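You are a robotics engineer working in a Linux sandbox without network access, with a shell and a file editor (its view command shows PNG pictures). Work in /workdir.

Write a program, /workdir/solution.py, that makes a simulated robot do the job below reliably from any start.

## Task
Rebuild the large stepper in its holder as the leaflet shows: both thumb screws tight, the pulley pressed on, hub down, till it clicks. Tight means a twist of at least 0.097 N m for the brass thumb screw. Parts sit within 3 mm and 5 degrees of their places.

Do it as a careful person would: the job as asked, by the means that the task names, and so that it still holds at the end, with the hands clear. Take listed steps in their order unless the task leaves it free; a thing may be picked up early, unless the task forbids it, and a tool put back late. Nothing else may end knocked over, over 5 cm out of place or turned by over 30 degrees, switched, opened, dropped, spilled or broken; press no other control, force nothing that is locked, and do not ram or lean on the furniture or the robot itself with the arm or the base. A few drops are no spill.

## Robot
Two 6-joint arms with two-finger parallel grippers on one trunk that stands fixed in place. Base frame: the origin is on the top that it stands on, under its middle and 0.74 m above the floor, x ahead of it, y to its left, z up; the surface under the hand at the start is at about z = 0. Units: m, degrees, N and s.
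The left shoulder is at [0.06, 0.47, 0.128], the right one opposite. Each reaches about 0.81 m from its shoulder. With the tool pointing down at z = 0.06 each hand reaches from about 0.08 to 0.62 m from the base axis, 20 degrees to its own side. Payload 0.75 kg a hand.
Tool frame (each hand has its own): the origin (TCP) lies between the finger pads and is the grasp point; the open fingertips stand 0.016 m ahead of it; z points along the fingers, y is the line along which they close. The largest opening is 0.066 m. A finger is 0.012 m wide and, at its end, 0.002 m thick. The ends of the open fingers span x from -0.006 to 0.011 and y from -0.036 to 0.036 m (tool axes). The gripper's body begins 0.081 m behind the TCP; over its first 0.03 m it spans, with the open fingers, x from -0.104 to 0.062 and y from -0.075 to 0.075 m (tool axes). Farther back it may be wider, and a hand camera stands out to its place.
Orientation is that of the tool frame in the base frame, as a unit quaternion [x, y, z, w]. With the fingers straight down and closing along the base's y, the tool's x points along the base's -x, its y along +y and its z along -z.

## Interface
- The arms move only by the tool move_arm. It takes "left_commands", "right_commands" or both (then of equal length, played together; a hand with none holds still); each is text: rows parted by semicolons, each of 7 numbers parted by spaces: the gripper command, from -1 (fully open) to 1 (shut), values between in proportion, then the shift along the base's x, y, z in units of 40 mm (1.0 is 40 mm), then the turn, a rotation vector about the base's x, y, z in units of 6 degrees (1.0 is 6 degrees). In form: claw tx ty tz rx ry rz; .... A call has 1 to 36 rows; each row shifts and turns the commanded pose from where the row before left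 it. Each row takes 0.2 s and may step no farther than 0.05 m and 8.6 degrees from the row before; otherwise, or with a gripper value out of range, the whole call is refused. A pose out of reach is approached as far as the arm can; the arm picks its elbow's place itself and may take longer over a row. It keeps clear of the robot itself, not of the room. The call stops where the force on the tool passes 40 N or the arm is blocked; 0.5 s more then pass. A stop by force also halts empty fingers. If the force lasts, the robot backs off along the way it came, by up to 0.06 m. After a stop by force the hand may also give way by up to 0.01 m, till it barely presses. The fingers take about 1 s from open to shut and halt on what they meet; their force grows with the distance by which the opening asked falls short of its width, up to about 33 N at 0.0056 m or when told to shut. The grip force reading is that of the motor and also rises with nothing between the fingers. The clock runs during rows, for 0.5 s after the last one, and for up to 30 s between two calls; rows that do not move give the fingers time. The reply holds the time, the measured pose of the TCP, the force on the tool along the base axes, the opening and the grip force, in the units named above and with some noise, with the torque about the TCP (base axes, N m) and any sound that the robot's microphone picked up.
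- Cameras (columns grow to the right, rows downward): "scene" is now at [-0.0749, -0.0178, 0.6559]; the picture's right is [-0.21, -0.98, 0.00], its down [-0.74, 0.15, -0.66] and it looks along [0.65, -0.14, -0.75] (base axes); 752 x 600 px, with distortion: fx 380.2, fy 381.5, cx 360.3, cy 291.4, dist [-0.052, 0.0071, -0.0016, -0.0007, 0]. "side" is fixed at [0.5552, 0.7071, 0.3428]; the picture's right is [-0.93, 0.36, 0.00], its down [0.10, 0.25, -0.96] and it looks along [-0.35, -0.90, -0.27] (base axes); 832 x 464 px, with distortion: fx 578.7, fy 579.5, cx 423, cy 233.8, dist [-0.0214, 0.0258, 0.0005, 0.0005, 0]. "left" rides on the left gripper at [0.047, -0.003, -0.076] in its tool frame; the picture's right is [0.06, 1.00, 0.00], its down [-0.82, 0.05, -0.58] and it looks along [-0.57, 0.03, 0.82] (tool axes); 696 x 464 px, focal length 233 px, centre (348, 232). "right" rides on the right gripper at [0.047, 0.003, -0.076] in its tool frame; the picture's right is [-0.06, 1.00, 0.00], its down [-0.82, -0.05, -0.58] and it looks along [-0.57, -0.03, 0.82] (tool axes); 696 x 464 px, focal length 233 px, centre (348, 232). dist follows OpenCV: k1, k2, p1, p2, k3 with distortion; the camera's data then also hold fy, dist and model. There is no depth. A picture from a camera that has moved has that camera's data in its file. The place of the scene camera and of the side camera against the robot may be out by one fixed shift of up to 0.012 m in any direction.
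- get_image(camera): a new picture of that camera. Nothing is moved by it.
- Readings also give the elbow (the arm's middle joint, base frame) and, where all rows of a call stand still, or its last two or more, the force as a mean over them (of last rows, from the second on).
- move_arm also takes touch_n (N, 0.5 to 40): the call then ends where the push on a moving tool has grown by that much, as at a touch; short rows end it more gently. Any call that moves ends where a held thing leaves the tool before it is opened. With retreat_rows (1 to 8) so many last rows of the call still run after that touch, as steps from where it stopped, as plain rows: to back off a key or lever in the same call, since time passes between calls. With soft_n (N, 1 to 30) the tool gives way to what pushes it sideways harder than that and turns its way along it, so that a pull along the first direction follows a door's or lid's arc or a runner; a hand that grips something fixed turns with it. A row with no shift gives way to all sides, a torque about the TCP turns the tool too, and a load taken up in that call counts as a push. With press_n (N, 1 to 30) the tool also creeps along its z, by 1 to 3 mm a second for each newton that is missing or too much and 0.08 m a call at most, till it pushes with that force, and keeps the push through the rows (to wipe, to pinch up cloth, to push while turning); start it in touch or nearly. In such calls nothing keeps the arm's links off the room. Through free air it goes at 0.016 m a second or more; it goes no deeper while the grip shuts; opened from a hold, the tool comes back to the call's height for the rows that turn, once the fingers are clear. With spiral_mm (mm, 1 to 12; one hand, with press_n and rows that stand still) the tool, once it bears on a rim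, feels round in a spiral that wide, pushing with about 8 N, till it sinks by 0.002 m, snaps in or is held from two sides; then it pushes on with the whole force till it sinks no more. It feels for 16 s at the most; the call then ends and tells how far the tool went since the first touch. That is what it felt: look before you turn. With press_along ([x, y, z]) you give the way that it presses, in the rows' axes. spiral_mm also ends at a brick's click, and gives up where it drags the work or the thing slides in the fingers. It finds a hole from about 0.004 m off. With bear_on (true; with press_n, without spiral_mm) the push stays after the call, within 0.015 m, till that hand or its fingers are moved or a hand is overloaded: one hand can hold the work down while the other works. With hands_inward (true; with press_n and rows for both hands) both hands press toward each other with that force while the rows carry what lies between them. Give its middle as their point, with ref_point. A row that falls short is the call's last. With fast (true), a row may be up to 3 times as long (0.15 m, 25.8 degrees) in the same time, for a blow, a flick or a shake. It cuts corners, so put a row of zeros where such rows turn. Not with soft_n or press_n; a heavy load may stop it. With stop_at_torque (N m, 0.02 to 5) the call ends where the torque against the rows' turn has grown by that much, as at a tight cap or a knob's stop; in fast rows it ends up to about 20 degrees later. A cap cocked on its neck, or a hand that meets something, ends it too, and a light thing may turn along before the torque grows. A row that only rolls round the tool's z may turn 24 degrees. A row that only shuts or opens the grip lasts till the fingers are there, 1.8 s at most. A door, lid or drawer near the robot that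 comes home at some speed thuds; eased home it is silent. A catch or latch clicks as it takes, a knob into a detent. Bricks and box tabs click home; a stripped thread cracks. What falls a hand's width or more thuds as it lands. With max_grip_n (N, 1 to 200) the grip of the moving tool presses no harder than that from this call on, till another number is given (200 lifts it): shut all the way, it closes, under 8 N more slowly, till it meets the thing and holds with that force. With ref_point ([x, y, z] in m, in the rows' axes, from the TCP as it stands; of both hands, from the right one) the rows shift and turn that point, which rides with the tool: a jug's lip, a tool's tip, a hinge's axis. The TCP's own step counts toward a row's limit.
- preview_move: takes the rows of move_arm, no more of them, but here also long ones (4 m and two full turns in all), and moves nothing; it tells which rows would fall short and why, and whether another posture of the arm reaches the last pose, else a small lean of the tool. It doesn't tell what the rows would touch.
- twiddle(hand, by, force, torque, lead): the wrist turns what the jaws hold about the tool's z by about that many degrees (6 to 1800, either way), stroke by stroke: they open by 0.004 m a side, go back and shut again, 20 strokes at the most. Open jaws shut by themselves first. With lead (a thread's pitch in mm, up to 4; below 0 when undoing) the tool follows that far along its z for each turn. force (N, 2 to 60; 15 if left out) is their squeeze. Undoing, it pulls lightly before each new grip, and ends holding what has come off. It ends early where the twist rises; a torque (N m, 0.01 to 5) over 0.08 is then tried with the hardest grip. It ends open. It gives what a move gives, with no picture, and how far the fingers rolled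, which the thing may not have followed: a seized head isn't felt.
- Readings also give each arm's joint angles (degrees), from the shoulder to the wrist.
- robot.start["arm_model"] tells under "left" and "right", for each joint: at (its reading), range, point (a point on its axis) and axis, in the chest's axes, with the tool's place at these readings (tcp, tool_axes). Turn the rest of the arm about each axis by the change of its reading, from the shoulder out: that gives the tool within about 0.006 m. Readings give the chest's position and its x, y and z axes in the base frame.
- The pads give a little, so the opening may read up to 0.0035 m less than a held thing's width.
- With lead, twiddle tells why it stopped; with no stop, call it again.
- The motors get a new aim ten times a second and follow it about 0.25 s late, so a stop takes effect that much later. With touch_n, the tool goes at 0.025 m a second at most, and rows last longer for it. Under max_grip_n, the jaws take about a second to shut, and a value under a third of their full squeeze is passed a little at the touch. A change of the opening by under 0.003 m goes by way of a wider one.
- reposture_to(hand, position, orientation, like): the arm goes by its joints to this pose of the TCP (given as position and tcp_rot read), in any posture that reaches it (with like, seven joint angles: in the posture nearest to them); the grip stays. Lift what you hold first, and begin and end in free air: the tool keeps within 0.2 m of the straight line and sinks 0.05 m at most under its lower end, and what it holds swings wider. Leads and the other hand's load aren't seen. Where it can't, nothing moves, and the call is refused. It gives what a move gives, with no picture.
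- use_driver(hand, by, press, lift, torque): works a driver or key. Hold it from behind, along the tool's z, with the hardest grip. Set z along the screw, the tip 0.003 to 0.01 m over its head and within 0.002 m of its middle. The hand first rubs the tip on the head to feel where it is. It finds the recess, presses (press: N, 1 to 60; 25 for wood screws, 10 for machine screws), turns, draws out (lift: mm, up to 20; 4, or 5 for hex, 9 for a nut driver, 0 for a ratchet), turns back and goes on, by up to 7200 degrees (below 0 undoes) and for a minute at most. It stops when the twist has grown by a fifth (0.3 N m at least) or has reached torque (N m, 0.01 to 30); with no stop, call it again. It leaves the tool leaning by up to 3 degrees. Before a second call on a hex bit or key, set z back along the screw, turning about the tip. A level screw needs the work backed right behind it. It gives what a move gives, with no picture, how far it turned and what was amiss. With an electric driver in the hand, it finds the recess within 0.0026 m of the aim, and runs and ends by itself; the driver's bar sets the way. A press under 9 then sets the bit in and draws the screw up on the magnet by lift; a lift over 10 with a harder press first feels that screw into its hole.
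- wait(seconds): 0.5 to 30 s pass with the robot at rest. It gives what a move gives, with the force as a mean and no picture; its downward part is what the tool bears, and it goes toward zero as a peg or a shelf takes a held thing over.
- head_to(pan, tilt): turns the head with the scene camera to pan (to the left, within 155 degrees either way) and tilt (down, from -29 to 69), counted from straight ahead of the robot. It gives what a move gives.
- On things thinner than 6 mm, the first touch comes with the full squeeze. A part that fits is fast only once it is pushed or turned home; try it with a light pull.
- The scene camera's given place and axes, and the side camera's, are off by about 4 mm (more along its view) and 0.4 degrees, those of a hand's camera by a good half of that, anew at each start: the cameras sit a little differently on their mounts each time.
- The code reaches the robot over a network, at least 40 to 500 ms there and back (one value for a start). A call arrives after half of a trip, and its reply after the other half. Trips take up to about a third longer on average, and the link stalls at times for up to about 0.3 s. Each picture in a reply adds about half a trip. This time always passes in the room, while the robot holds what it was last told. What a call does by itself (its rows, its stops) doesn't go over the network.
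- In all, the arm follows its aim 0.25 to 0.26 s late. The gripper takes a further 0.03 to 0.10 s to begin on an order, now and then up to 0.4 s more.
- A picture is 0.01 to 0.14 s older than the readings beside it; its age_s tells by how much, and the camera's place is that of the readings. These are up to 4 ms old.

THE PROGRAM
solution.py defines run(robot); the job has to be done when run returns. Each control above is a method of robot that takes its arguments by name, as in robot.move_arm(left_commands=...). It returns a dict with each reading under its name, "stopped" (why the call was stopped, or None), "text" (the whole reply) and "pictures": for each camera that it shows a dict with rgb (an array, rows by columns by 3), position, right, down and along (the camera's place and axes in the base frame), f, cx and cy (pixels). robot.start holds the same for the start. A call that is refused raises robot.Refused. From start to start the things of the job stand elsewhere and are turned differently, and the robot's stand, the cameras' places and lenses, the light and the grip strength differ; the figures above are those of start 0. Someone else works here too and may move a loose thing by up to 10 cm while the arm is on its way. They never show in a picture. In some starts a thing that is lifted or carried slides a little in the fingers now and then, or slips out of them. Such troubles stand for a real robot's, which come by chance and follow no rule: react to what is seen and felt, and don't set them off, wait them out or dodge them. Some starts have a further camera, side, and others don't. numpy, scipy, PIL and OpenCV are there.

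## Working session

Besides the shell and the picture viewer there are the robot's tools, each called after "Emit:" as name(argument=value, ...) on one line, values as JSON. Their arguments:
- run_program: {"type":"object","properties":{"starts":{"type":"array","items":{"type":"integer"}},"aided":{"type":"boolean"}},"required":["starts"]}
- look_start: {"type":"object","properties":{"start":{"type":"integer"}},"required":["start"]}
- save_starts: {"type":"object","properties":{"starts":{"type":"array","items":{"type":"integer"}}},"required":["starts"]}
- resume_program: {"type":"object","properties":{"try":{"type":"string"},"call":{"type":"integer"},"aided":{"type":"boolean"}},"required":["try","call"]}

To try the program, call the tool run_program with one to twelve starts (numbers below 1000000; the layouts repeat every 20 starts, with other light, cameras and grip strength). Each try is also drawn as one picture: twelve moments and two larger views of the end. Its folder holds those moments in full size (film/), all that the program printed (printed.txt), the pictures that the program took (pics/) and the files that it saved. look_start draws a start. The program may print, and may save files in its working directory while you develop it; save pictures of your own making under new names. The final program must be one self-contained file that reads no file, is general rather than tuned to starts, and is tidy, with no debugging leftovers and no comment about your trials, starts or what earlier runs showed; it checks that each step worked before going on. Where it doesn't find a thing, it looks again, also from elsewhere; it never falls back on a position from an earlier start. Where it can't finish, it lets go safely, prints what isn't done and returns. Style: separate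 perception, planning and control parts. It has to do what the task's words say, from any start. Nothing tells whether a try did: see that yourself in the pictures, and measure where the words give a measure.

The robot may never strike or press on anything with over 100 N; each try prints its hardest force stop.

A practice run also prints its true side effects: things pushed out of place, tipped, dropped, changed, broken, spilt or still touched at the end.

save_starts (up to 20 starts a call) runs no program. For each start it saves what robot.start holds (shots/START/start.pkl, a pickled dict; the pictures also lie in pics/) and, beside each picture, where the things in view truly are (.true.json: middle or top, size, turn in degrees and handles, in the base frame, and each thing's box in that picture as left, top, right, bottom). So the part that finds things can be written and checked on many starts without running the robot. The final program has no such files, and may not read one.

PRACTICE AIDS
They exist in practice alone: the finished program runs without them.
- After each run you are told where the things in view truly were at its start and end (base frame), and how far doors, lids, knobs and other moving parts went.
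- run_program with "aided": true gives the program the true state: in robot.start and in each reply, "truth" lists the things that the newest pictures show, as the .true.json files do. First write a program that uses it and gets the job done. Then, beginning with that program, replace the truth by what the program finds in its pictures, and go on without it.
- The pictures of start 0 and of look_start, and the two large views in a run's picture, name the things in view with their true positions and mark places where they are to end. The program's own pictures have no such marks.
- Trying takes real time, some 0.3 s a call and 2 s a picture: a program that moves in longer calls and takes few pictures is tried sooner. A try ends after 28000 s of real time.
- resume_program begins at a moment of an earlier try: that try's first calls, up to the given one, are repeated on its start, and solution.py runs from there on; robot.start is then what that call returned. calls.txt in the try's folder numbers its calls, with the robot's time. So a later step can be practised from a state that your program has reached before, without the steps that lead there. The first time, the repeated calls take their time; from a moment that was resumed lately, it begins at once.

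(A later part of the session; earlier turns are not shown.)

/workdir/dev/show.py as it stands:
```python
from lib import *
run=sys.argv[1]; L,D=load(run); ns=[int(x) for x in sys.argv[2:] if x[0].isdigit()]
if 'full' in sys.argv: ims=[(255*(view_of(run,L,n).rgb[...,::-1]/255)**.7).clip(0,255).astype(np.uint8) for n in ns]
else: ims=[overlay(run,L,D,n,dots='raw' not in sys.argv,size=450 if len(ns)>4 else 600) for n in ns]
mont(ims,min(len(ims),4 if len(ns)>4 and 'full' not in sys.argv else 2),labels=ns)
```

Emit:
run_program(starts=[14,1,8,2,6,16], aided=true)

```text
start 14: the program ran to its end; ended at 507 s after 348 calls; force stops 0; side effects: none; picture: runs/012_start14/film.png
truly, at the start (base frame, m): motor holder middle [0.34, 0.045, 0.009], turned -94.0 degrees; rear end cap middle [0.225, 0.244, 0.018], turned -113.0 degrees; wound stator middle [0.376, 0.176, 0.029], turned -173.0 degrees; toothed rotor middle [0.369, -0.063, 0.052], turned -51.0 degrees; front end cap middle [0.141, 0.011, 0.01], turned -3.0 degrees; brass thumb screw middle [0.366, -0.18, 0.049], turned -85.0 degrees; brass thumb screw middle [0.306, -0.185, 0.049], turned -85.0 degrees; blue belt pulley middle [0.271, -0.219, 0.018], turned 132.0 degrees; large stepper parts board middle [0.318, 0.24, 0.005], turned -95.0 degrees; large stepper leaflet middle [0.577, 0.057, 0.133], turned -88.0 degrees; large stepper parts board middle [0.297, -0.134, 0.022], turned -85.0 degrees
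truly, at the end (base frame, m): motor holder middle [0.34, 0.046, 0.009], turned -94.0 degrees; rear end cap middle [0.337, 0.046, 0.021], turned -94.0 degrees; wound stator middle [0.34, 0.046, 0.048], turned 86.0 degrees; toothed rotor middle [0.34, 0.046, 0.064], turned -48.0 degrees; front end cap middle [0.34, 0.046, 0.076], turned 86.0 degrees; brass thumb screw middle [0.36, 0.023, 0.062], turned -11.0 degrees; brass thumb screw middle [0.32, 0.069, 0.061], turned -77.0 degrees; blue belt pulley middle [0.27, -0.221, 0.018], turned 132.0 degrees; large stepper parts board middle [0.317, 0.24, 0.005], turned -95.0 degrees; large stepper parts board middle [0.296, -0.135, 0.022], turned -85.0 degrees; orange t-shirt middle [0.303, 0.592, 0.048], its own corners (two of the hem, then the upper outer ends) [[0.397, 0.601, 0.008], [0.293, 0.573, 0.006], [0.384, 0.721, 0.016], [0.372, 0.533, 0.005]], the middle of its top edge [0.193, 0.625, 0.009], 12% lying open; large stepper leaflet middle [0.577, 0.057, 0.133], turned -88.0 degrees; white laundry basket middle [0.405, 0.615, 0.043], turned -90.0 degrees; green t-shirt middle [0.511, 0.621, 0.05], its own corners (two of the hem, then the upper outer ends) [[0.413, 0.664, 0.006], [0.445, 0.645, 0.005], [0.414, 0.581, 0.034], [0.415, 0.596, 0.008]], the middle of its top edge [0.57, 0.6, 0.082], 13% lying open
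Not done: tighten thumb screw
END steps 7 calls 349 robot 507 s real 852 s cpu 35 s

start 1: the program ran to its end; ended at 166 s after 96 calls; force stops 0; side effects: none; picture: runs/012_start1/film.png
truly, at the start (base frame, m): motor holder middle [0.312, 0.061, 0.009], turned 86.0 degrees; rear end cap middle [0.437, 0.262, 0.018], turned -108.0 degrees; wound stator middle [0.444, 0.177, 0.029], turned 173.0 degrees; toothed rotor middle [0.487, 0.031, 0.043], turned -172.0 degrees; front end cap middle [0.255, -0.222, 0.019], turned -155.0 degrees; brass thumb screw middle [0.4, -0.211, 0.049], turned -97.0 degrees; brass thumb screw middle [0.34, -0.204, 0.049], turned -97.0 degrees; blue belt pulley middle [0.418, 0.088, 0.009], turned -172.0 degrees; large stepper parts board middle [0.341, -0.152, 0.022], turned -97.0 degrees; large stepper parts board middle [0.37, 0.246, 0.005], turned -99.0 degrees; large stepper leaflet middle [0.63, 0.05, 0.133], turned -90.0 degrees
truly, at the end (base frame, m): motor holder middle [0.312, 0.061, 0.009], turned 86.0 degrees; rear end cap middle [0.316, 0.061, 0.021], turned 86.0 degrees; wound stator middle [0.312, 0.061, 0.048], turned 86.0 degrees; toothed rotor middle [0.504, 0.075, 0.016], turned -172.0 degrees; front end cap middle [0.255, -0.222, 0.019], turned -155.0 degrees; brass thumb screw middle [0.4, -0.211, 0.049], turned -97.0 degrees; brass thumb screw middle [0.34, -0.204, 0.049], turned -97.0 degrees; blue belt pulley middle [0.418, 0.088, 0.009], turned -172.0 degrees; large stepper parts board middle [0.37, 0.246, 0.005], turned -99.0 degrees; large stepper parts board middle [0.341, -0.152, 0.022], turned -97.0 degrees; orange t-shirt middle [0.353, 0.592, 0.048], its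 own corners (two of the hem, then the upper outer ends) [[0.447, 0.601, 0.008], [0.343, 0.573, 0.006], [0.434, 0.721, 0.016], [0.422, 0.533, 0.005]], the middle of its top edge [0.243, 0.625, 0.009], 12% lying open; white laundry basket middle [0.455, 0.615, 0.043], turned -90.0 degrees; large stepper leaflet middle [0.631, 0.05, 0.133], turned -90.0 degrees; green t-shirt middle [0.561, 0.621, 0.05], its own corners (two of the hem, then the upper outer ends) [[0.463, 0.664, 0.006], [0.495, 0.645, 0.005], [0.464, 0.581, 0.034], [0.465, 0.596, 0.008]], the middle of its top edge [0.62, 0.6, 0.082], 13% lying open
Not done: install rotor
END steps 2 calls 97 robot 166 s real 189 s cpu 11 s

start 8: the program ran to its end; ended at 644 s after 414 calls; force stops 0; side effects: none; picture: runs/012_start8/film.png
truly, at the start (base frame, m): motor holder middle [0.392, 0.042, 0.009], turned -86.0 degrees; rear end cap middle [0.228, 0.01, 0.009], turned -179.0 degrees; wound stator middle [0.422, 0.256, 0.029], turned -114.0 degrees; toothed rotor middle [0.324, -0.257, 0.043], turned 86.0 degrees; front end cap middle [0.473, -0.285, 0.01], turned 56.0 degrees; brass thumb screw middle [0.42, -0.182, 0.049], turned -90.0 degrees; brass thumb screw middle [0.36, -0.182, 0.049], turned -90.0 degrees; blue belt pulley middle [0.449, -0.099, 0.018], turned -133.0 degrees; large stepper parts board middle [0.355, -0.13, 0.022], turned -90.0 degrees; large stepper parts board middle [0.34, 0.225, 0.005], turned -82.0 degrees; large stepper leaflet middle [0.619, 0.091, 0.133], turned -94.0 degrees
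truly, at the end (base frame, m): motor holder middle [0.392, 0.042, 0.009], turned -86.0 degrees; rear end cap middle [0.389, 0.042, 0.021], turned -87.0 degrees; wound stator middle [0.392, 0.042, 0.048], turned -87.0 degrees; toothed rotor middle [0.392, 0.042, 0.064], turned 154.0 degrees; front end cap middle [0.392, 0.042, 0.076], turned 93.0 degrees; brass thumb screw middle [0.415, 0.022, 0.061], turned -114.0 degrees; brass thumb screw middle [0.369, 0.062, 0.061], turned -150.0 degrees; blue belt pulley middle [0.392, 0.042, 0.097], turned -132.0 degrees; large stepper parts board middle [0.34, 0.225, 0.005], turned -82.0 degrees; large stepper parts board middle [0.355, -0.131, 0.022], turned -90.0 degrees; orange t-shirt middle [0.353, 0.592, 0.048], its own corners (two of the hem, then the upper outer ends) [[0.447, 0.601, 0.008], [0.343, 0.573, 0.006], [0.434, 0.721, 0.016], [0.422, 0.533, 0.005]], the middle of its top edge [0.243, 0.625, 0.009], 12% lying open; large stepper leaflet middle [0.619, 0.091, 0.133], turned -94.0 degrees; white laundry basket middle [0.455, 0.615, 0.043], turned -90.0 degrees; green t-shirt middle [0.561, 0.621, 0.05], its own corners (two of the hem, then the upper outer ends) [[0.463, 0.664, 0.006], [0.495, 0.645, 0.005], [0.464, 0.581, 0.034], [0.465, 0.596, 0.008]], the middle of its top edge [0.62, 0.6, 0.082], 13% lying open
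END steps 9 calls 415 robot 644 s real 1075 s cpu 42 s

start 2: the program ran to its end; ended at 603 s after 418 calls; force stops 0; side effects: none; picture: runs/012_start2/film.png
truly, at the start (base frame, m): motor holder middle [0.278, 0.045, 0.009], turned 160.0 degrees; rear end cap middle [0.476, 0.255, 0.015], turned 92.0 degrees; wound stator middle [0.196, 0.273, 0.02], turned -12.0 degrees; toothed rotor middle [0.259, -0.166, 0.052], turned 153.0 degrees; front end cap middle [0.263, -0.081, 0.019], turned -80.0 degrees; brass thumb screw middle [0.42, -0.182, 0.049], turned -90.0 degrees; brass thumb screw middle [0.36, -0.182, 0.049], turned -90.0 degrees; blue belt pulley middle [0.36, -0.116, 0.018], turned 53.0 degrees; large stepper parts board middle [0.355, 0.23, 0.005], turned -90.0 degrees; large stepper parts board middle [0.355, -0.13, 0.022], turned -90.0 degrees; large stepper leaflet middle [0.591, -0.03, 0.133], turned -95.0 degrees; orange t-shirt middle [0.353, 0.592, 0.048], its own corners (two of the hem, then the upper outer ends) [[0.447, 0.601, 0.008], [0.343, 0.573, 0.006], [0.434, 0.721, 0.016], [0.422, 0.533, 0.005]], the middle of its top edge [0.243, 0.625, 0.009], 12% lying open
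truly, at the end (base frame, m): motor holder middle [0.278, 0.045, 0.009], turned 160.0 degrees; rear end cap middle [0.279, 0.048, 0.021], turned 159.0 degrees; wound stator middle [0.278, 0.045, 0.048], turned -22.0 degrees; toothed rotor middle [0.278, 0.045, 0.064], turned 158.0 degrees; front end cap middle [0.278, 0.045, 0.076], turned -22.0 degrees; brass thumb screw middle [0.25, 0.033, 0.062], turned -40.0 degrees; brass thumb screw middle [0.306, 0.057, 0.061], turned -175.0 degrees; blue belt pulley middle [0.278, 0.045, 0.097], turned 38.0 degrees; large stepper parts board middle [0.355, 0.23, 0.005], turned -90.0 degrees; large stepper parts board middle [0.354, -0.131, 0.022], turned -90.0 degrees; orange t-shirt middle [0.353, 0.592, 0.048], its own corners (two of the hem, then the upper outer ends) [[0.447, 0.601, 0.008], [0.343, 0.573, 0.006], [0.434, 0.721, 0.016], [0.422, 0.533, 0.005]], the middle of its top edge [0.243, 0.625, 0.009], 12% lying open; large stepper leaflet middle [0.591, -0.03, 0.133], turned -95.0 degrees; white laundry basket middle [0.455, 0.615, 0.043], turned -90.0 degrees; green t-shirt middle [0.561, 0.621, 0.05], its own corners (two of the hem, then the upper outer ends) [[0.463, 0.664, 0.006], [0.495, 0.645, 0.005], [0.464, 0.581, 0.034], [0.465, 0.596, 0.008]], the middle of its top edge [0.62, 0.6, 0.082], 13% lying open
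END steps 9 calls 419 robot 603 s real 1069 s cpu 46 s

start 6: the program ran to its end; ended at 482 s after 282 calls; force stops 0; side effects: none; picture: runs/012_start6/film.png
truly, at the start (base frame, m): motor holder middle [0.419, -0.038, 0.009], turned -4.0 degrees; rear end cap middle [0.267, 0.201, 0.018], turned -117.0 degrees; wound stator middle [0.435, 0.147, 0.029], turned 107.0 degrees; toothed rotor middle [0.223, -0.025, 0.043], turned -42.0 degrees; front end cap middle [0.154, -0.244, 0.01], turned 123.0 degrees; brass thumb screw middle [0.425, -0.306, 0.049], turned -91.0 degrees; brass thumb screw middle [0.365, -0.305, 0.049], turned -91.0 degrees; blue belt pulley middle [0.231, -0.288, 0.009], turned -71.0 degrees; large stepper parts board middle [0.338, 0.144, 0.005], turned -90.0 degrees; large stepper parts board middle [0.361, -0.253, 0.022], turned -91.0 degrees; large stepper leaflet middle [0.612, -0.103, 0.133], turned -89.0 degrees; orange t-shirt middle [0.353, 0.493, 0.048], its own corners (two of the hem, then the upper outer ends) [[0.447, 0.501, 0.008], [0.342, 0.473, 0.006], [0.433, 0.622, 0.016], [0.422, 0.433, 0.005]], the middle of its top edge [0.242, 0.525, 0.009], 12% lying open
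truly, at the end (base frame, m): motor holder middle [0.419, -0.038, 0.009], turned -4.0 degrees; rear end cap middle [0.471, -0.048, 0.044], turned 175.0 degrees; wound stator middle [0.496, -0.042, 0.038], turned 176.0 degrees; toothed rotor middle [0.512, -0.04, 0.035], turned -96.0 degrees; front end cap middle [0.523, -0.038, 0.033], turned -3.0 degrees; brass thumb screw middle [0.503, -0.018, 0.015], turned -95.0 degrees; brass thumb screw middle [0.523, -0.061, 0.054], turned -84.0 degrees; blue belt pulley middle [0.231, -0.288, 0.009], turned -71.0 degrees; large stepper parts board middle [0.36, -0.254, 0.022], turned -91.0 degrees; orange t-shirt middle [0.353, 0.493, 0.048], its own corners (two of the hem, then the upper outer ends) [[0.447, 0.501, 0.008], [0.342, 0.473, 0.006], [0.433, 0.622, 0.016], [0.422, 0.433, 0.005]], the middle of its top edge [0.242, 0.525, 0.009], 12% lying open; large stepper parts board middle [0.338, 0.144, 0.005], turned -90.0 degrees; white laundry basket middle [0.455, 0.515, 0.043], turned -90.0 degrees; green t-shirt middle [0.561, 0.521, 0.05], its own corners (two of the hem, then the upper outer ends) [[0.463, 0.564, 0.006], [0.495, 0.546, 0.005], [0.464, 0.481, 0.034], [0.465, 0.496, 0.008]], the middle of its top edge [0.62, 0.5, 0.082], 13% lying open; large stepper leaflet middle [0.635, -0.103, 0.133], turned -93.0 degrees
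Not done: tighten thumb screw
END steps 6 calls 283 robot 481 s real 756 s cpu 38 s

start 16: the program ran to its end; ended at 597 s after 397 calls; force stops 0; side effects: none; picture: runs/012_start16/film.png
truly, at the start (base frame, m): motor holder middle [0.403, 0.047, 0.009], turned -105.0 degrees; rear end cap middle [0.278, 0.248, 0.018], turned 91.0 degrees; wound stator middle [0.277, 0.093, 0.02], turned -93.0 degrees; toothed rotor middle [0.412, -0.288, 0.043], turned -85.0 degrees; front end cap middle [0.19, 0.075, 0.01], turned -136.0 degrees; brass thumb screw middle [0.42, -0.182, 0.049], turned -90.0 degrees; brass thumb screw middle [0.36, -0.182, 0.049], turned -90.0 degrees; blue belt pulley middle [0.499, 0.063, 0.009], turned 172.0 degrees; large stepper parts board middle [0.355, -0.13, 0.022], turned -90.0 degrees; large stepper parts board middle [0.363, 0.231, 0.005], turned -87.0 degrees; large stepper leaflet middle [0.625, 0.017, 0.133], turned -90.0 degrees; orange t-shirt middle [0.353, 0.592, 0.048], its own corners (two of the hem, then the upper outer ends) [[0.447, 0.601, 0.008], [0.343, 0.573, 0.006], [0.434, 0.721, 0.016], [0.422, 0.533, 0.005]], the middle of its top edge [0.243, 0.625, 0.009], 12% lying open
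truly, at the end (base frame, m): motor holder middle [0.403, 0.047, 0.009], turned -105.0 degrees; rear end cap middle [0.4, 0.047, 0.021], turned -105.0 degrees; wound stator middle [0.403, 0.046, 0.048], turned -105.0 degrees; toothed rotor middle [0.403, 0.047, 0.064], turned -16.0 degrees; front end cap middle [0.403, 0.046, 0.076], turned -105.0 degrees; brass thumb screw middle [0.419, 0.02, 0.062], turned -68.0 degrees; brass thumb screw middle [0.388, 0.073, 0.061], turned -154.0 degrees; blue belt pulley middle [0.499, 0.063, 0.009], turned 172.0 degrees; large stepper parts board middle [0.363, 0.231, 0.005], turned -87.0 degrees; large stepper parts board middle [0.355, -0.131, 0.022], turned -90.0 degrees; orange t-shirt middle [0.353, 0.592, 0.048], its own corners (two of the hem, then the upper outer ends) [[0.447, 0.601, 0.008], [0.343, 0.573, 0.006], [0.434, 0.721, 0.016], [0.422, 0.533, 0.005]], the middle of its top edge [0.243, 0.625, 0.009], 12% lying open; white laundry basket middle [0.455, 0.615, 0.043], turned -90.0 degrees; large stepper leaflet middle [0.625, 0.017, 0.133], turned -90.0 degrees; green t-shirt middle [0.561, 0.621, 0.05], its own corners (two of the hem, then the upper outer ends) [[0.463, 0.664, 0.006], [0.495, 0.645, 0.005], [0.464, 0.581, 0.034], [0.465, 0.596, 0.008]], the middle of its top edge [0.62, 0.6, 0.082], 13% lying open
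Not done: tighten thumb screw
END steps 7 calls 398 robot 597 s real 1015 s cpu 47 s
```

```bash
cd /workdir && for s in 8; do echo == $s; grep "ROLL [0-9]\|PROBE\|TEXT\|TROUBLE\|== tighten" runs/012_start$s/trace.txt | cut -c1-190; done
```

```text
== 8
[ 93  156] TROUBLE the front end cap isn't where it should be
[202  300] == tighten ['thumb screw']
[211  320] ROLL 310 twist 0.115 lag [-0.18 -1.94 -0.44  0.18 -0.12  0.22] pos [415.7  23.4 112.4] open 13.9 grip 7.5 F [-0.3 -0.5  0.5]
[218  332] ROLL 310 twist 0.144 lag [-0.15 -1.09 -0.04  0.15 -0.47  0.47] pos [415.7  22.7 109.7] open 13.9 grip 7.6 F [-3.3  4.5 -0.1]
[225  345] ROLL 310 twist 0.088 lag [-0.2  -1.89 -0.44  0.14 -0.39  0.45] pos [415.2  23.7 112. ] open 13.9 grip 9.5 F [-1.5  1.6 -0.1]
[232  357] ROLL 310 twist 0.077 lag [-0.16 -1.34  0.47 -0.07 -0.9   0.58] pos [415.3  22.9 106.8] open 13.9 grip 8.2 F [-5.7  7.4 -0.3]
[239  370] ROLL 310 twist 0.104 lag [-0.17 -1.99 -0.33  0.01 -0.12  0.26] pos [415.5  23.  110.3] open 14.3 grip 8.8 F [ 3.8 -4.7 -0.3]
[244  381] ROLL 310 twist 0.107 lag [-0.16 -1.98 -0.16  0.09 -0.23  0.5 ] pos [415.3  22.6 111.3] open 13.9 grip 7.6 F [ 2.9 -3.6 -0.7]
[247  386] PROBE 4
[249  391] ROLL 25 twist 0.112 lag [-0.19 -1.94  0.1  -0.04 -0.66  0.6 ] pos [414.8  22.7 113.2] open 14.3 grip 4.2 F [-4.8  5.   0.4]
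[250  393] ROLL 25 twist 0.074 lag [-0.22 -1.94  0.15  0.1  -0.68  0.59] pos [414.2  22.4 113.4] open 14.3 grip 3.7 F [-5.5  6.9  0.9]
[253  395] PROBE 6
[255  399] ROLL 25 twist 0.124 lag [-0.27 -1.97 -0.18  0.19 -0.23  0.45] pos [415.1  22.1 111.5] open 14.3 grip 6.0 F [ 6.8 -8.7  0.5]
[256  401] ROLL 25 twist 0.109 lag [-0.2  -1.74 -0.31 -0.03 -0.5   0.36] pos [413.8  23.1 112.9] open 14.3 grip 5.8 F [-3.   3.9 -0.2]
[259  404] PROBE 8
[261  408] ROLL 25 twist 0.113 lag [-0.23 -1.83 -0.32  0.09 -0.69  0.24] pos [413.9  23.6 112. ] open 14.3 grip 8.1 F [-7.6  8.7 -1.3]
[262  410] ROLL 25 twist 0.096 lag [-0.21 -1.85 -0.31  0.08 -0.43  0.51] pos [413.8  22.7 111.9] open 14.3 grip 8.5 F [-0.1  1.2  0.1]
[265  412] PROBE 10
[267  416] ROLL 25 twist 0.085 lag [-0.12 -1.74  0.25  0.06 -0.55  0.42] pos [414.5  21.1 116. ] open 13.9 grip 8.1 F [ 0.1 -1.1  0.2]
[268  418] ROLL 25 twist 0.100 lag [-0.15 -1.66  0.06  0.19 -0.43  0.57] pos [413.7  21.1 115.8] open 13.9 grip 8.3 F [ 3.7 -3.3  0.6]
[271  421] PROBE 12
[273  425] ROLL 25 twist 0.155 lag [-0.24 -1.82  0.22  0.2  -0.67  0.14] pos [414.8  22.  115. ] open 13.9 grip 9.7 F [ 4.6 -6.1  0.4]
[274  427] ROLL 25 twist 0.088 lag [-0.24 -1.66 -0.07  0.17 -0.4   0.57] pos [414.3  22.  115. ] open 13.9 grip 9.7 F [ 6.3 -9.9  3.6]
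[277  430] PROBE 15
[279  433] ROLL 25 twist 0.077 lag [-0.26 -2.02  0.45  0.2  -0.93  0.37] pos [414.8  22.4 114.2] open 13.9 grip 12.0 F [-4.7  3.6 -0.2]
[280  435] ROLL 25 twist 0.125 lag [-0.26 -2.    0.52  0.12 -0.88  0.55] pos [414.7  22.1 114.8] open 13.9 grip 16.4 F [ 6.6 -8.7  2.5]
[284  440] == tighten ['thumb screw']
[292  453] ROLL 310 twist 0.110 lag [-0.1  -0.57 -0.24  0.1  -0.02  0.36] pos [369.8  62.8 110.1] open 13.9 grip 7.8 F [-0.2  0.4  4.8]
[299  465] ROLL 310 twist 0.089 lag [-0.13 -1.84 -0.52  0.07 -0.02  0.05] pos [370.8  62.3 112.7] open 13.9 grip 8.2 F [ 2.6 -4.1 -1.1]
[306  478] ROLL 310 twist 0.041 lag [-0.13 -0.56 -0.42  0.08  0.31  0.27] pos [370.3  62.7 107.5] open 13.9 grip 7.6 F [-0.4  1.3  2.3]
[313  490] ROLL 310 twist 0.100 lag [-0.09 -1.92 -0.71  0.16  0.13  0.4 ] pos [370.   61.8 109.5] open 13.9 grip 8.3 F [ 3.9 -6.  -0.5]
[320  503] ROLL 310 twist 0.070 lag [-0.03 -0.72 -0.04  0.21 -0.09  0.26] pos [370.5  62.1 106.9] open 13.9 grip 8.0 F [-1.3  1.9  1.3]
[327  515] ROLL 310 twist 0.110 lag [-0.06 -1.86 -0.41  0.11 -0.2   0.14] pos [369.8  62.1 110.4] open 13.9 grip 8.4 F [ 3.7 -4.2 -0.8]
[330  520] PROBE 4
[332  524] ROLL 25 twist 0.090 lag [-0.19 -1.74 -0.27  0.2  -0.38  0.06] pos [369.6  61.2 112.4] open 13.9 grip 6.1 F [ 1.6 -2.5  0.3]
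[333  526] ROLL 25 twist 0.079 lag [-0.17 -1.74 -0.27  0.13 -0.44  0.25] pos [368.9  61.3 112.3] open 13.9 grip 6.2 F [-0.4 -0.5  0.7]
[336  528] PROBE 6
[338  532] ROLL 25 twist 0.080 lag [-0.1  -1.7  -0.24  0.19 -0.22  0.56] pos [369.4  60.2 113.1] open 14.3 grip 4.0 F [-0.4  0.2  0.5]
[339  534] ROLL 25 twist 0.051 lag [-0.1  -1.72 -0.19  0.15 -0.43  0.57] pos [368.6  60.6 113. ] open 14.6 grip 4.5 F [-3.5  3.9 -0.4]
[342  538] PROBE 8
[344  542] ROLL 25 twist -0.009 lag [-0.13 -1.68 -0.21 -0.03 -0.5   0.31] pos [369.8  61.5 113.3] open 13.9 grip 8.1 F [-2.3  2.1  0.2]
[345  544] ROLL 25 twist 0.051 lag [-0.12 -1.74 -0.12 -0.09 -0.55  0.49] pos [369.4  61.3 113.2] open 13.9 grip 8.1 F [-2.1  1.5  0.9]
[348  546] PROBE 10
[350  550] ROLL 25 twist 0.110 lag [-0.11 -1.66 -0.25  0.08 -0.37  0.73] pos [369.5  60.9 113.3] open 13.9 grip 8.1 F [-2.2  3.2  0. ]
[351  552] ROLL 25 twist 0.110 lag [-0.04 -1.66 -0.26 -0.07 -0.38  0.31] pos [368.8  60.8 113.2] open 13.9 grip 8.4 F [ 1.4 -1.5 -0.3]
[354  554] PROBE 12
[356  558] ROLL 25 twist 0.121 lag [-0.1  -1.64 -0.18  0.19 -0.34  0.4 ] pos [369.3  60.3 113.7] open 13.9 grip 10.3 F [-2.5  3.2 -0.5]
[357  560] ROLL 25 twist 0.102 lag [-0.04 -1.6  -0.26  0.06 -0.35  0.45] pos [368.4  60.4 113.7] open 13.9 grip 9.9 F [-1.4  1.   0.3]
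[360  562] PROBE 15
[362  566] ROLL 25 twist 0.101 lag [-0.05 -1.72 -0.03  0.08 -0.53  0.38] pos [369.1  60.4 113.9] open 13.9 grip 12.8 F [-1.6  2.8 -0.5]
[363  568] ROLL 25 twist 0.081 lag [-0.01 -1.74 -0.02 -0.08 -0.54  0.85] pos [368.7  60.4 113.7] open 13.9 grip 12.5 F [-2.5  2.3  0.8]
[366  570] PROBE 19
[368  574] ROLL 25 twist 0.139 lag [-0.09 -1.5  -0.25 -0.15 -0.54  0.78] pos [369.6  61.7 114.7] open 13.6 grip 18.8 F [ 0.5 -2.4  0.8]
[369  576] ROLL 25 twist 0.160 lag [-0.1  -1.54 -0.19 -0.19 -0.55  1.03] pos [369.4  61.6 114.6] open 13.6 grip 18.9 F [-0.2  0.5  0.1]
[372  578] PROBE 25
[374  583] ROLL 25 twist 0.191 lag [-0.06 -1.56 -0.11 -0.16 -0.5   0.88] pos [369.9  61.1 114.9] open 13.6 grip 21.0 F [-0.5 -0.2 -0.2]
[375  584] ROLL 25 twist 0.238 lag [-0.09 -1.54 -0.11 -0.17 -0.52  1.04] pos [369.5  61.2 115. ] open 13.3 grip 20.2 F [ 1.9 -2.9  0.8]
[378  587] PROBE 33
[380  590] ROLL 25 twist 0.250 lag [-0.09 -1.46 -0.21 -0.05 -0.39  0.93] pos [369.7  61.  115.2] open 13.3 grip 33.1 F [ 2.1 -2.6 -0.5]
[381  592] ROLL 25 twist 0.108 lag [ 0.24 -1.58  0.01 -0.26 -0.47  0.87] pos [367.8  59.1 115.3] open 13.3 grip 32.8 F [ 3.  -5.9  2. ]
[408  635] TEXT ['heard: snap']
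```

```bash
cd /workdir && for s in 2 14 16 6; do echo == $s; grep "ROLL [0-9]\|PROBE\|TEXT\|TROUBLE\|== tighten" runs/012_start$s/trace.txt | sed -e 's/lag \[\(.*\) \([-0-9.]*\) *\] pos/lag \2 pos/' | cut -c1-150 | awk '/PROBE/{p=$NF;next}{print p, $0}'; done
```

```text
== 2
 [218  289] == tighten ['thumb screw']
 [227  308] ROLL 310 twist 0.139 lag 0.28 pos [249.9  33.2 107.5] open 13.9 grip 7.8 F [-3.   3.6  0.1]
 [234  320] ROLL 310 twist 0.070 lag 0.24 pos [251.3  32.1 112.2] open 13.9 grip 8.7 F [ 0.6 -5.3 -0.3]
 [239  330] ROLL 310 twist 0.111 lag 0.56 pos [251.1  32.6 114. ] open 13.9 grip 8.4 F [-0.1 -1.5  0.4]
 [246  342] ROLL 310 twist 0.049 lag  pos [250.1  32.6 107.1] open 13.9 grip 8.1 F [-3.3  4.8 -1.3]
 [251  353] ROLL 310 twist 0.040 lag 0.27 pos [251.4  31.4 107.2] open 13.9 grip 8.8 F [-1.1  1.2 -0.6]
 [256  363] ROLL 310 twist 0.111 lag 0.15 pos [250.7  32.  106.5] open 13.9 grip 8.9 F [ 0.2 -2.9  0.9]
4 [261  372] ROLL 25 twist 0.120 lag 0.39 pos [249.3  31.2 106.9] open 14.3 grip 3.4 F [-1.8  2.1  0.9]
4 [262  374] ROLL 25 twist 0.130 lag 0.14 pos [248.7  32.1 106.2] open 14.3 grip 3.7 F [-2.2  5.5 -1. ]
6 [267  380] ROLL 25 twist 0.119 lag 0.34 pos [249.3  31.3 105.7] open 14.3 grip 5.9 F [-0.2 -2.   0.7]
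6 [268  382] ROLL 25 twist 0.099 lag 0.28 pos [248.6  32.1 105.6] open 14.3 grip 5.7 F [-0.9  2.2 -0.2]
8 [273  388] ROLL 25 twist 0.110 lag  pos [249.7  32.1 105.9] open 13.9 grip 7.7 F [-0.2 -0.4  0.4]
8 [274  390] ROLL 25 twist 0.120 lag 0.24 pos [249.5  32.5 105.8] open 13.9 grip 7.8 F [-0.6 -0.1  0.8]
10 [279  396] ROLL 25 twist 0.140 lag 0.35 pos [250.   32.5 106. ] open 13.9 grip 8.7 F [-1.7  3.6  0.5]
10 [280  398] ROLL 25 twist 0.120 lag 0.29 pos [250.   32.7 105.9] open 13.9 grip 8.7 F [ 0.8 -2.4  1. ]
12 [285  404] ROLL 25 twist 0.110 lag 0.45 pos [249.9  32.5 105.7] open 13.9 grip 9.8 F [-1.4  4.6 -0.1]
12 [286  406] ROLL 25 twist 0.090 lag 0.52 pos [249.9  32.6 105.7] open 13.9 grip 10.2 F [-2.3  3.  -0.2]
15 [291  411] ROLL 25 twist 0.129 lag  pos [250.5  33.  105.8] open 13.9 grip 12.9 F [-1.8  2.5  0.4]
15 [292  413] ROLL 25 twist 0.091 lag 0.14 pos [250.2  33.1 105.9] open 13.9 grip 12.7 F [-1.7  3.8 -0.7]
15 [296  418] == tighten ['thumb screw']
15 [304  428] ROLL 310 twist 0.081 lag 0.11 pos [305.   59.  110.6] open 13.9 grip 8.5 F [-0.2  1.5  3.1]
15 [313  441] ROLL 310 twist 0.123 lag 0.35 pos [305.1  58.5 111.8] open 13.9 grip 8.5 F [ 1.  -0.8 -0.2]
15 [318  451] ROLL 310 twist 0.100 lag 0.24 pos [305.1  58.8 111. ] open 13.9 grip 8.2 F [ 0.1  0.4 -1.2]
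15 [323  461] ROLL 310 twist 0.109 lag 0.29 pos [305.4  58.9 111.2] open 14.3 grip 7.5 F [-0.5  0.4  0.4]
15 [330  473] ROLL 310 twist 0.089 lag -0.04 pos [306.8  57.5 110.4] open 13.9 grip 7.9 F [-4.5  6.2  0.3]
15 [335  483] ROLL 310 twist 0.132 lag 0.07 pos [307.   57.4 108.9] open 13.9 grip 8.5 F [-0.3  1.   1.9]
4 [340  492] ROLL 25 twist 0.119 lag 0.09 pos [305.   55.7 108.6] open 14.3 grip 3.3 F [-2.3  0.3 -0.5]
4 [341  494] ROLL 25 twist 0.080 lag -0.01 pos [303.7  55.3 108.2] open 14.3 grip 3.6 F [ 0.  -2.   2.1]
6 [346  500] ROLL 25 twist 0.090 lag 0.42 pos [305.2  55.4 110. ] open 14.3 grip 6.4 F [-3.   3.6 -0.1]
6 [347  502] ROLL 25 twist 0.089 lag 0.19 pos [303.2  55.  109.5] open 13.9 grip 6.1 F [-4.   2.4 -0.3]
8 [352  507] ROLL 25 twist 0.100 lag 0.35 pos [305.5  56.8 108.5] open 13.9 grip 8.5 F [-1.4  2.7  0.4]
8 [353  509] ROLL 25 twist 0.081 lag 0.21 pos [305.2  57.1 108.5] open 13.9 grip 8.5 F [ 0.  -1.5  3.4]
10 [358  515] ROLL 25 twist 0.100 lag 0.29 pos [305.7  56.6 108. ] open 13.9 grip 8.2 F [-1.1  0.4  1.4]
10 [359  517] ROLL 25 twist 0.090 lag 0.21 pos [305.4  56.7 108. ] open 13.9 grip 8.0 F [-2.5  1.1  0.3]
12 [364  523] ROLL 25 twist 0.091 lag  pos [305.1  55.9 108.3] open 13.9 grip 9.8 F [ 0.9 -3.   3.6]
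12 [365  525] ROLL 25 twist 0.129 lag  pos [304.7  56.2 108.3] open 13.9 grip 9.3 F [-2.9  2.6  0.1]
15 [370  531] ROLL 25 twist 0.120 lag 0.52 pos [305.6  56.6 108.8] open 13.9 grip 13.0 F [ 0.  -1.3  1.3]
15 [371  532] ROLL 25 twist 0.080 lag 0.46 pos [305.2  56.8 108.8] open 13.9 grip 12.9 F [-0.9 -0.3  2.1]
19 [376  538] ROLL 25 twist 0.050 lag 0.24 pos [305.5  56.1 108.5] open 13.6 grip 18.0 F [ 2.1 -3.2  4.4]
19 [377  540] ROLL 25 twist 0.090 lag 0.31 pos [305.1  56.5 108.4] open 13.6 grip 18.0 F [ 1.1 -2.3  3.2]
25 [382  546] ROLL 25 twist 0.100 lag 0.59 pos [305.3  56.2 108.5] open 13.6 grip 22.7 F [-1.3 -0.3  0.5]
25 [383  548] ROLL 25 twist 0.199 lag 0.92 pos [303.9  55.3 108.5] open 13.6 grip 23.3 F [-1.3  0.6  2.7]
33 [388  553] ROLL 25 twist 0.180 lag  pos [305.1  55.1 110. ] open 13.3 grip 33.8 F [ 0.5 -3.2  6.1]
33 [389  555] ROLL 25 twist 0.190 lag 0.86 pos [302.   53.7 110.2] open 12.6 grip 32.9 F [-2.7  1.6  0.8]
33 [412  594] TEXT ['heard: snap']
== 14
 [184  256] == tighten ['thumb screw']
 [193  275] ROLL 310 twist 0.100 lag 0.57 pos [360.6  24.3 111.4] open 14.1 grip 9.3 F [ 3.9 -6.8 -0.4]
 [198  285] ROLL 310 twist 0.090 lag 0.57 pos [360.   24.3 113.7] open 14.1 grip 8.4 F [ 5.2 -7.3 -0.4]
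 [207  297] ROLL 310 twist 0.120 lag 0.36 pos [362.3  22.1 110.3] open 14.1 grip 9.1 F [-2.6  4.9 -0.2]
 [214  309] ROLL 310 twist 0.110 lag 0.24 pos [362.1  23.2 112.7] open 14.1 grip 8.3 F [ 3.8 -4.4 -2. ]
 [223  321] ROLL 310 twist 0.100 lag 0.38 pos [360.9  23.9 106.7] open 14.1 grip 8.9 F [-1.4  2.5 -0.6]
 [228  331] ROLL 310 twist 0.100 lag  pos [361.5  23.1 106. ] open 14.1 grip 8.3 F [ 0.2 -0.1 -0.4]
4 [233  339] ROLL 25 twist 0.041 lag 0.35 pos [360.3  22.6 105.5] open 14.4 grip 4.9 F [ 4.7 -6.8  4.6]
4 [234  341] ROLL 25 twist 0.109 lag 0.35 pos [359.7  22.9 105.5] open 14.4 grip 4.9 F [-5.2  6.8  0.6]
6 [239  347] ROLL 25 twist 0.062 lag 0.37 pos [360.7  22.4 105.2] open 14.1 grip 7.5 F [ 1.4 -1.9  0.9]
6 [240  349] ROLL 25 twist 0.080 lag 0.29 pos [360.   22.6 105.1] open 14.1 grip 7.0 F [-0.1  1.1  0. ]
8 [245  355] ROLL 25 twist 0.101 lag  pos [360.3  22.6 103.5] open 14.1 grip 7.1 F [ 3.6 -4.5  0.6]
8 [246  356] ROLL 25 twist 0.101 lag 0.47 pos [359.9  22.6 103.7] open 14.1 grip 7.9 F [ 3.8 -6.6  1.9]
10 [251  362] ROLL 25 twist 0.119 lag 0.52 pos [360.4  22.7 104.2] open 14.1 grip 8.8 F [-2.9  4.3  0.2]
10 [252  364] ROLL 25 twist 0.111 lag 0.42 pos [359.9  22.7 103.9] open 14.1 grip 8.8 F [ 4.2 -6.1  2.8]
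12 [257  370] ROLL 25 twist 0.090 lag  pos [360.3  22.6 104.8] open 13.7 grip 12.9 F [ 0.9 -3.3  0.2]
12 [258  371] ROLL 25 twist 0.092 lag 0.37 pos [359.5  22.6 104.6] open 13.7 grip 12.9 F [ 3.4 -4.9  1.9]
15 [263  377] ROLL 25 twist 0.109 lag 0.53 pos [360.8  23.1 105.2] open 14.1 grip 13.7 F [-2.5  2.6 -1.4]
15 [264  379] ROLL 25 twist 0.072 lag 0.41 pos [360.1  22.9 105.2] open 14.1 grip 14.2 F [ 6.5 -9.1  4.6]
15 [268  383] == tighten ['thumb screw']
15 [276  395] ROLL 310 twist 0.110 lag 0.85 pos [321.4  68.7 109.7] open 14.1 grip 8.5 F [ 2.2 -2.8  4. ]
15 [283  406] ROLL 310 twist 0.071 lag 0.61 pos [321.   70.6 111.7] open 14.1 grip 8.5 F [ 1.8 -3.7 -0.6]
15 [292  418] ROLL 310 twist 0.150 lag 0.79 pos [320.5  69.  109.9] open 14.1 grip 8.6 F [-1.2  0.7  0.8]
15 [299  429] ROLL 310 twist 0.098 lag 0.44 pos [321.2  71.1 110.8] open 14.1 grip 8.7 F [-0.8  0.4 -1.4]
15 [304  439] ROLL 310 twist 0.100 lag  pos [319.6  69.7 111.5] open 14.1 grip 8.4 F [ 3.  -5.4 -0.1]
15 [311  450] ROLL 310 twist 0.119 lag 0.21 pos [320.9  69.2 109.3] open 14.1 grip 9.0 F [-3.5  3.3  1.9]
15 [318  461] ROLL 310 twist 0.080 lag  pos [321.   69.5 109.6] open 14.1 grip 9.2 F [ 0.2 -2.2 -0.4]
15 [327  473] TROUBLE the left arm was stopped: stopped in row 15 (left hand): the held thing left the tool; the commanded pose is now the measured one
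15 [331  482] == tighten ['thumb screw']
15 [345  499] TROUBLE the left arm was stopped: stopped in row 14 (left hand): the held thing left the tool; the commanded pose is now the measured one
15 [348  507] TROUBLE tighten thumb screw
== 16
 [209  300] TROUBLE the thumb screw isn't in its hole
 [249  351] == tighten ['thumb screw']
 [257  367] ROLL 310 twist 0.099 lag 0.12 pos [417.3  22.6 112.9] open 14.3 grip 8.2 F [ 1.9 -2.4 -3.9]
 [266  380] ROLL 310 twist 0.106 lag  pos [418.   22.2 107.3] open 14.3 grip 8.6 F [-0.9 -0.2  0.8]
 [275  393] ROLL 310 twist 0.117 lag  pos [419.   21.9 114.1] open 14.1 grip 7.6 F [ 4.9 -6.   0.6]
 [282  405] ROLL 310 twist 0.095 lag -0.16 pos [419.6  21.7 108.2] open 14.1 grip 9.8 F [  7.7 -10.3   5.8]
 [289  417] ROLL 310 twist 0.088 lag 0.14 pos [418.4  21.9 108.5] open 14.1 grip 9.4 F [-1.1  1.6  1.3]
 [294  427] ROLL 310 twist 0.120 lag 0.17 pos [419.5  21.3 107.8] open 14.1 grip 8.3 F [ 6.3 -9.2  5.4]
4 [299  436] ROLL 25 twist 0.119 lag 0.41 pos [418.1  20.7 105.9] open 14.5 grip 6.1 F [ 0.1  0.2 -0.1]
4 [300  438] ROLL 25 twist 0.090 lag 0.22 pos [417.   21.1 106.4] open 14.5 grip 5.7 F [-1.4  1.4 -0.3]
6 [305  444] ROLL 25 twist 0.094 lag 0.42 pos [418.   20.  106.7] open 14.7 grip 4.2 F [-3.3  4.1  0.4]
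6 [306  446] ROLL 25 twist 0.077 lag  pos [416.7  20.9 107.7] open 14.7 grip 4.4 F [-4.8  4.4  0.9]
8 [311  452] ROLL 25 twist 0.135 lag 0.12 pos [417.9  19.6 106.6] open 14.5 grip 6.6 F [ 4.3 -6.3  0.4]
8 [312  454] ROLL 25 twist 0.118 lag  pos [416.8  19.8 106.5] open 14.7 grip 6.8 F [ 2.  -3.8 -0.1]
10 [317  460] ROLL 25 twist 0.086 lag 0.29 pos [418.   19.4 109. ] open 14.5 grip 9.1 F [-0.5  0.   0.6]
10 [318  462] ROLL 25 twist 0.108 lag  pos [416.9  19.6 108.7] open 14.7 grip 9.1 F [ 2.3 -7.1  5.6]
12 [323  468] ROLL 25 twist 0.100 lag 0.12 pos [417.8  19.7 108.7] open 14.5 grip 12.8 F [ 4.6 -5.9  2.2]
12 [324  470] ROLL 25 twist 0.141 lag 0.39 pos [416.8  19.9 108.5] open 14.5 grip 12.6 F [ 4.6 -6.7  3.7]
15 [329  477] ROLL 25 twist 0.062 lag 0.14 pos [417.1  20.1 110.2] open 14.3 grip 13.7 F [-9.1 11.2 -0.3]
15 [330  478] ROLL 25 twist 0.079 lag 0.11 pos [416.5  19.7 110. ] open 14.5 grip 14.6 F [-8.4 10.8  0.1]
15 [334  483] == tighten ['thumb screw']
15 [342  494] ROLL 310 twist 0.090 lag 0.34 pos [388.2  74.1 111.6] open 13.9 grip 8.8 F [-0.9 -0.8  2.5]
15 [349  506] ROLL 310 twist 0.091 lag 0.25 pos [390.2  73.8 114.1] open 13.9 grip 9.2 F [ 5.5 -7.6 -0.8]
15 [358  519] ROLL 310 twist 0.079 lag 0.28 pos [390.2  73.3 110.4] open 14.1 grip 8.4 F [-2.2  2.5  0.2]
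15 [363  529] ROLL 310 twist 0.109 lag 0.05 pos [390.   73.3 109.8] open 14.1 grip 8.2 F [-2.9  4.7 -0.1]
15 [368  539] ROLL 310 twist 0.099 lag 0.34 pos [390.3  72.8 109.7] open 13.9 grip 8.8 F [-1.6  2.8  0.3]
15 [373  550] ROLL 310 twist 0.080 lag 0.36 pos [390.5  72.9 109.2] open 13.9 grip 8.2 F [-1.   0.1  1.2]
15 [378  560] ROLL 310 twist 0.100 lag 0.46 pos [390.2  73.1 108.8] open 14.1 grip 8.9 F [-3.5  4.1 -0.6]
15 [383  570] TROUBLE the left arm was stopped: stopped in row 10 (left hand): the held thing left the tool; the commanded pose is now the measured one
15 [386  576] == tighten ['thumb screw']
15 [394  590] TROUBLE the left arm was stopped: stopped in row 14 (left hand): the held thing left the tool; the commanded pose is now the measured one
15 [397  597] TROUBLE tighten thumb screw
== 6
 [212  339] == tighten ['thumb screw']
 [224  360] ROLL 310 twist 0.131 lag 0.58 pos [442.4 -18.7 112.7] open 14.3 grip 7.8 F [3.6 2.3 4.1]
 [233  375] ROLL 310 twist 0.086 lag 0.66 pos [441.7 -19.  111.5] open 14.1 grip 7.7 F [ 2.4  4.1 -0.3]
 [238  387] ROLL 310 twist 0.100 lag 0.51 pos [441.8 -19.8 114.1] open 14.3 grip 8.8 F [ 3.1  3.3 -2. ]
 [247  402] ROLL 310 twist 0.084 lag 0.52 pos [442.3 -20.2 108.4] open 13.9 grip 8.3 F [2.2 2.  0.4]
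 [256  416] ROLL 310 twist 0.066 lag 0.52 pos [442.8 -18.3 110.1] open 14.3 grip 8.5 F [-1.1 -2.2  1. ]
 [261  428] ROLL 310 twist 0.095 lag 0.46 pos [442.8 -17.  110.4] open 14.5 grip 8.6 F [-2.  -3.   0.3]
 [266  439] ROLL 310 twist 0.079 lag 0.65 pos [442.7 -17.5 109.8] open 14.5 grip 9.4 F [1.5 0.9 2.4]
 [271  450] ROLL 310 twist 0.105 lag 0.41 pos [443.7 -17.2 107.9] open 14.3 grip 8.5 F [-1.9 -1.9  0.8]
 [274  455] TROUBLE the thumb screw isn't where it should be
 [277  464] == tighten ['thumb screw']
 [279  472] TROUBLE the thumb screw isn't where it should be
 [282  481] TROUBLE tighten thumb screw
```

```bash
cd /workdir && awk '/^\[25[0-9]|^\[26[0-9]|^\[27[0-5]/' runs/012_start6/trace.txt | cut -c1-200; python3 dev/show.py 012_start6 221 235 258 263 268 273 full
```

```text
[250  406]    r thumb screw   sup 0.76 vis  31 sur 0.5 ok  d[-0.4 -0.3 -0.5 -0.   0.1  0. ] seat[-0.3 -0.3  2.1  0.1  0.3  0. ]
[250  406]    r front end cap sup 0.75 vis  49 sur 0.6 ok  d[ 0.2 -0.3  0.1 -0.  -0.1  0.5] seat[ 0.1 -0.2  0.3  0.  -0.1  0.8]
[250  406]    r holder        sup 0.71 vis  88 sur 1.2 ok  d[-0.   0.5  0.2  0.2 -0.1 -0.1]
[251  408]  move r pos [441.2 -18.5 109.8] lag [-0.23 -2.39 -0.59  0.02 -0.22 -0.04] F [ 1.9  2.5 -2.6] open 25.0
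[251  408]   miss r step 1 free 1 rad -0.6 tan 1.1 z -0.3 turn 0.36
[252  408]    r thumb screw   sup 0.72 vis  31 sur 0.6 ok  d[-0.2 -0.2 -0.1  0.1 -0.  -0. ] seat[-0.  -0.1  2.   0.1  0.2 -0. ]
[252  408]    r front end cap sup 0.71 vis  55 sur 0.7 ok  d[ 0.1 -0.2  0.2  0.   0.   0.1] seat[ 0.  -0.1  0.3  0.  -0.   0.8]
[253  410]  move r pos [443.2 -19.2 110.3] lag [ 0.14 -1.   -0.58 -0.01 -0.1   0.26] F [ -8.6 -10.2  -3.1] open 25.0
[253  410]   miss r step 1 free 1 rad 0.2 tan -1.2 z 0.3 turn 0.10
[254  410]    r thumb screw   sup 0.73 vis  30 sur 0.8 ok  d[-0.   0.2 -0.2 -0.1  0.   0. ] seat[0.1 0.3 1.8 0.  0.3 0. ]
[254  410]    r front end cap sup 0.70 vis  59 sur 0.6 ok  d[ 0.2 -0.1  0.   0.  -0.1 -0. ] seat[ 0.1 -0.   0.2  0.  -0.1  0.7]
[256  416] ROLL 310 twist 0.066 lag [ 0.17 -1.38  0.09 -0.03 -0.41  0.52] pos [442.8 -18.3 110.1] open 14.3 grip 8.5 F [-1.1 -2.2  1. ]
[258  421] ROLL -310 twist -0.085 lag [ 0.12 -1.45  0.34  0.09 -0.17 -0.57] pos [444.6 -17.9 111. ] open 25.3 grip 0.0 F [2.2 4.6 0.8]
[259  421]    r thumb screw   sup 0.74 vis  30 sur 0.5 ok  d[ 0.4  0.3  0.   0.1 -0.2  0. ] seat[0.5 0.4 2.  0.2 0.1 0. ]
[259  421]    r front end cap sup 0.67 vis  57 sur 1.0 ok  d[ 0.1 -0.4  0.3 -0.1  0.   0.6] seat[ 0.  -0.4  0.5 -0.1 -0.   1.3]
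[259  421]    r holder        sup 0.72 vis  82 sur 1.0 ok  d[-0.5  0.1 -0.   0.   0.1 -0.2]
[261  428] ROLL 310 twist 0.095 lag [ 0.11 -1.45  0.26 -0.08 -0.27  0.46] pos [442.8 -17.  110.4] open 14.5 grip 8.6 F [-2.  -3.   0.3]
[263  432] ROLL -310 twist -0.079 lag [ 0.08 -1.48  0.44 -0.   -0.31 -0.24] pos [443.9 -17.6 111.1] open 25.3 grip 0.1 F [3.2 3.4 2.5]
[264  432]    r thumb screw   sup 0.77 vis  30 sur 0.6 ok  d[ 0.6  0.4 -0.   0.1 -0.2 -0. ] seat[0.7 0.4 1.6 0.2 0.1 0. ]
[264  432]    r front end cap sup 0.70 vis  58 sur 1.1 ok  d[-0.2 -0.2  0.4 -0.1 -0.   0.1] seat[-0.2 -0.2  0.6 -0.  -0.   1.3]
[264  432]    r holder        sup 0.71 vis  84 sur 0.9 ok  d[-0.4 -0.2 -0.  -0.   0.1 -0.1]
[266  439] ROLL 310 twist 0.079 lag [ 0.15 -1.4   0.06 -0.12 -0.22  0.65] pos [442.7 -17.5 109.8] open 14.5 grip 9.4 F [1.5 0.9 2.4]
[268  444] ROLL -310 twist -0.099 lag [ 0.13 -1.39 -0.32 -0.09 -0.16 -0.45] pos [443.  -19.  107.8] open 25.3 grip 0.0 F [-3.6 -4.  -0.7]
[269  444]    r thumb screw   sup 0.78 vis  30 sur 0.7 ok  d[ 0.2  0.1 -0.7  0.  -0.1  0. ] seat[0.4 0.2 0.4 0.1 0.1 0. ]
[269  444]    r front end cap sup 0.71 vis  59 sur 1.1 ok  d[-0.1 -0.   0.7 -0.1 -0.  -0.2] seat[-0.1  0.   0.9 -0.1 -0.1  1.2]
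[269  444]    r holder        sup 0.73 vis  81 sur 0.5 ok  d[ 0.  -0.2  0.1 -0.1 -0.1  0.1]
[271  450] ROLL 310 twist 0.105 lag [ 0.16 -1.76  0.38  0.01 -0.22  0.41] pos [443.7 -17.2 107.9] open 14.3 grip 8.5 F [-1.9 -1.9  0.8]
[273  455] ROLL -310 twist -0.005 lag [-1.76 -1.09 -0.02 -0.67  0.35 -0.34] pos [428.   -3.2 112.8] open 24.7 grip 0.0 F [3.9 9.9 5.6]
[274  455]    r thumb screw   sup 0.38 vis  17 sur 0.4 BAD d[-0.4  0.3  0.   0.   0.   0.2] seat[-0.2  0.4  0.3  0.1  0.2  0. ]
[274  455]    r front end cap sup 0.43 vis  41 sur 1.5 BAD d[-0.6 -0.  -1.   0.  -0.1 -1. ] seat[-0.6  0.  -0.8  0.  -0.1  0.2]
[274  455]    r holder        sup 0.54 vis  97 sur 0.9 meh d[-0.1  0.2 -0.1  0.3  0.1  0.3]
[274  455] TROUBLE the thumb screw isn't where it should be
[274  455] == recover []Traceback (most recent call last):
  File "/workdir/dev/show.py", line 3, in <module>
    if 'full' in sys.argv: ims=[(255*(view_of(run,L,n).rgb[...,::-1]/255)**.7).clip(0,255).astype(np.uint8) for n in ns]
                                      ~~~~~~~^^^^^^^^^
  File "/workdir/dev/lib.py", line 9, in view_of
    cam=cam or list(L[n]['pictures'])[0]; c=dict(L[n]['pictures'][cam]); c['rgb']=cv2.imread(f'/workdir/runs/{run}/im%03d_%s.png'%(n,cam))[...,::-1]; return View(c)
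               ~~~~~~~~~~~~~~~~~~~~~~^^^
IndexError: list index out of range
```

```bash
cd /workdir && python3 dev/show.py 012_start6 259 264 269 274 full; ls runs/012_start6/film
```

```text
00_0s.png
01_26s.png
02_53s.png
03_78s.png
04_109s.png
05_141s.png
06_171s.png
07_224s.png
08_280s.png
09_352s.png
10_435s.png
11_482s.png
```

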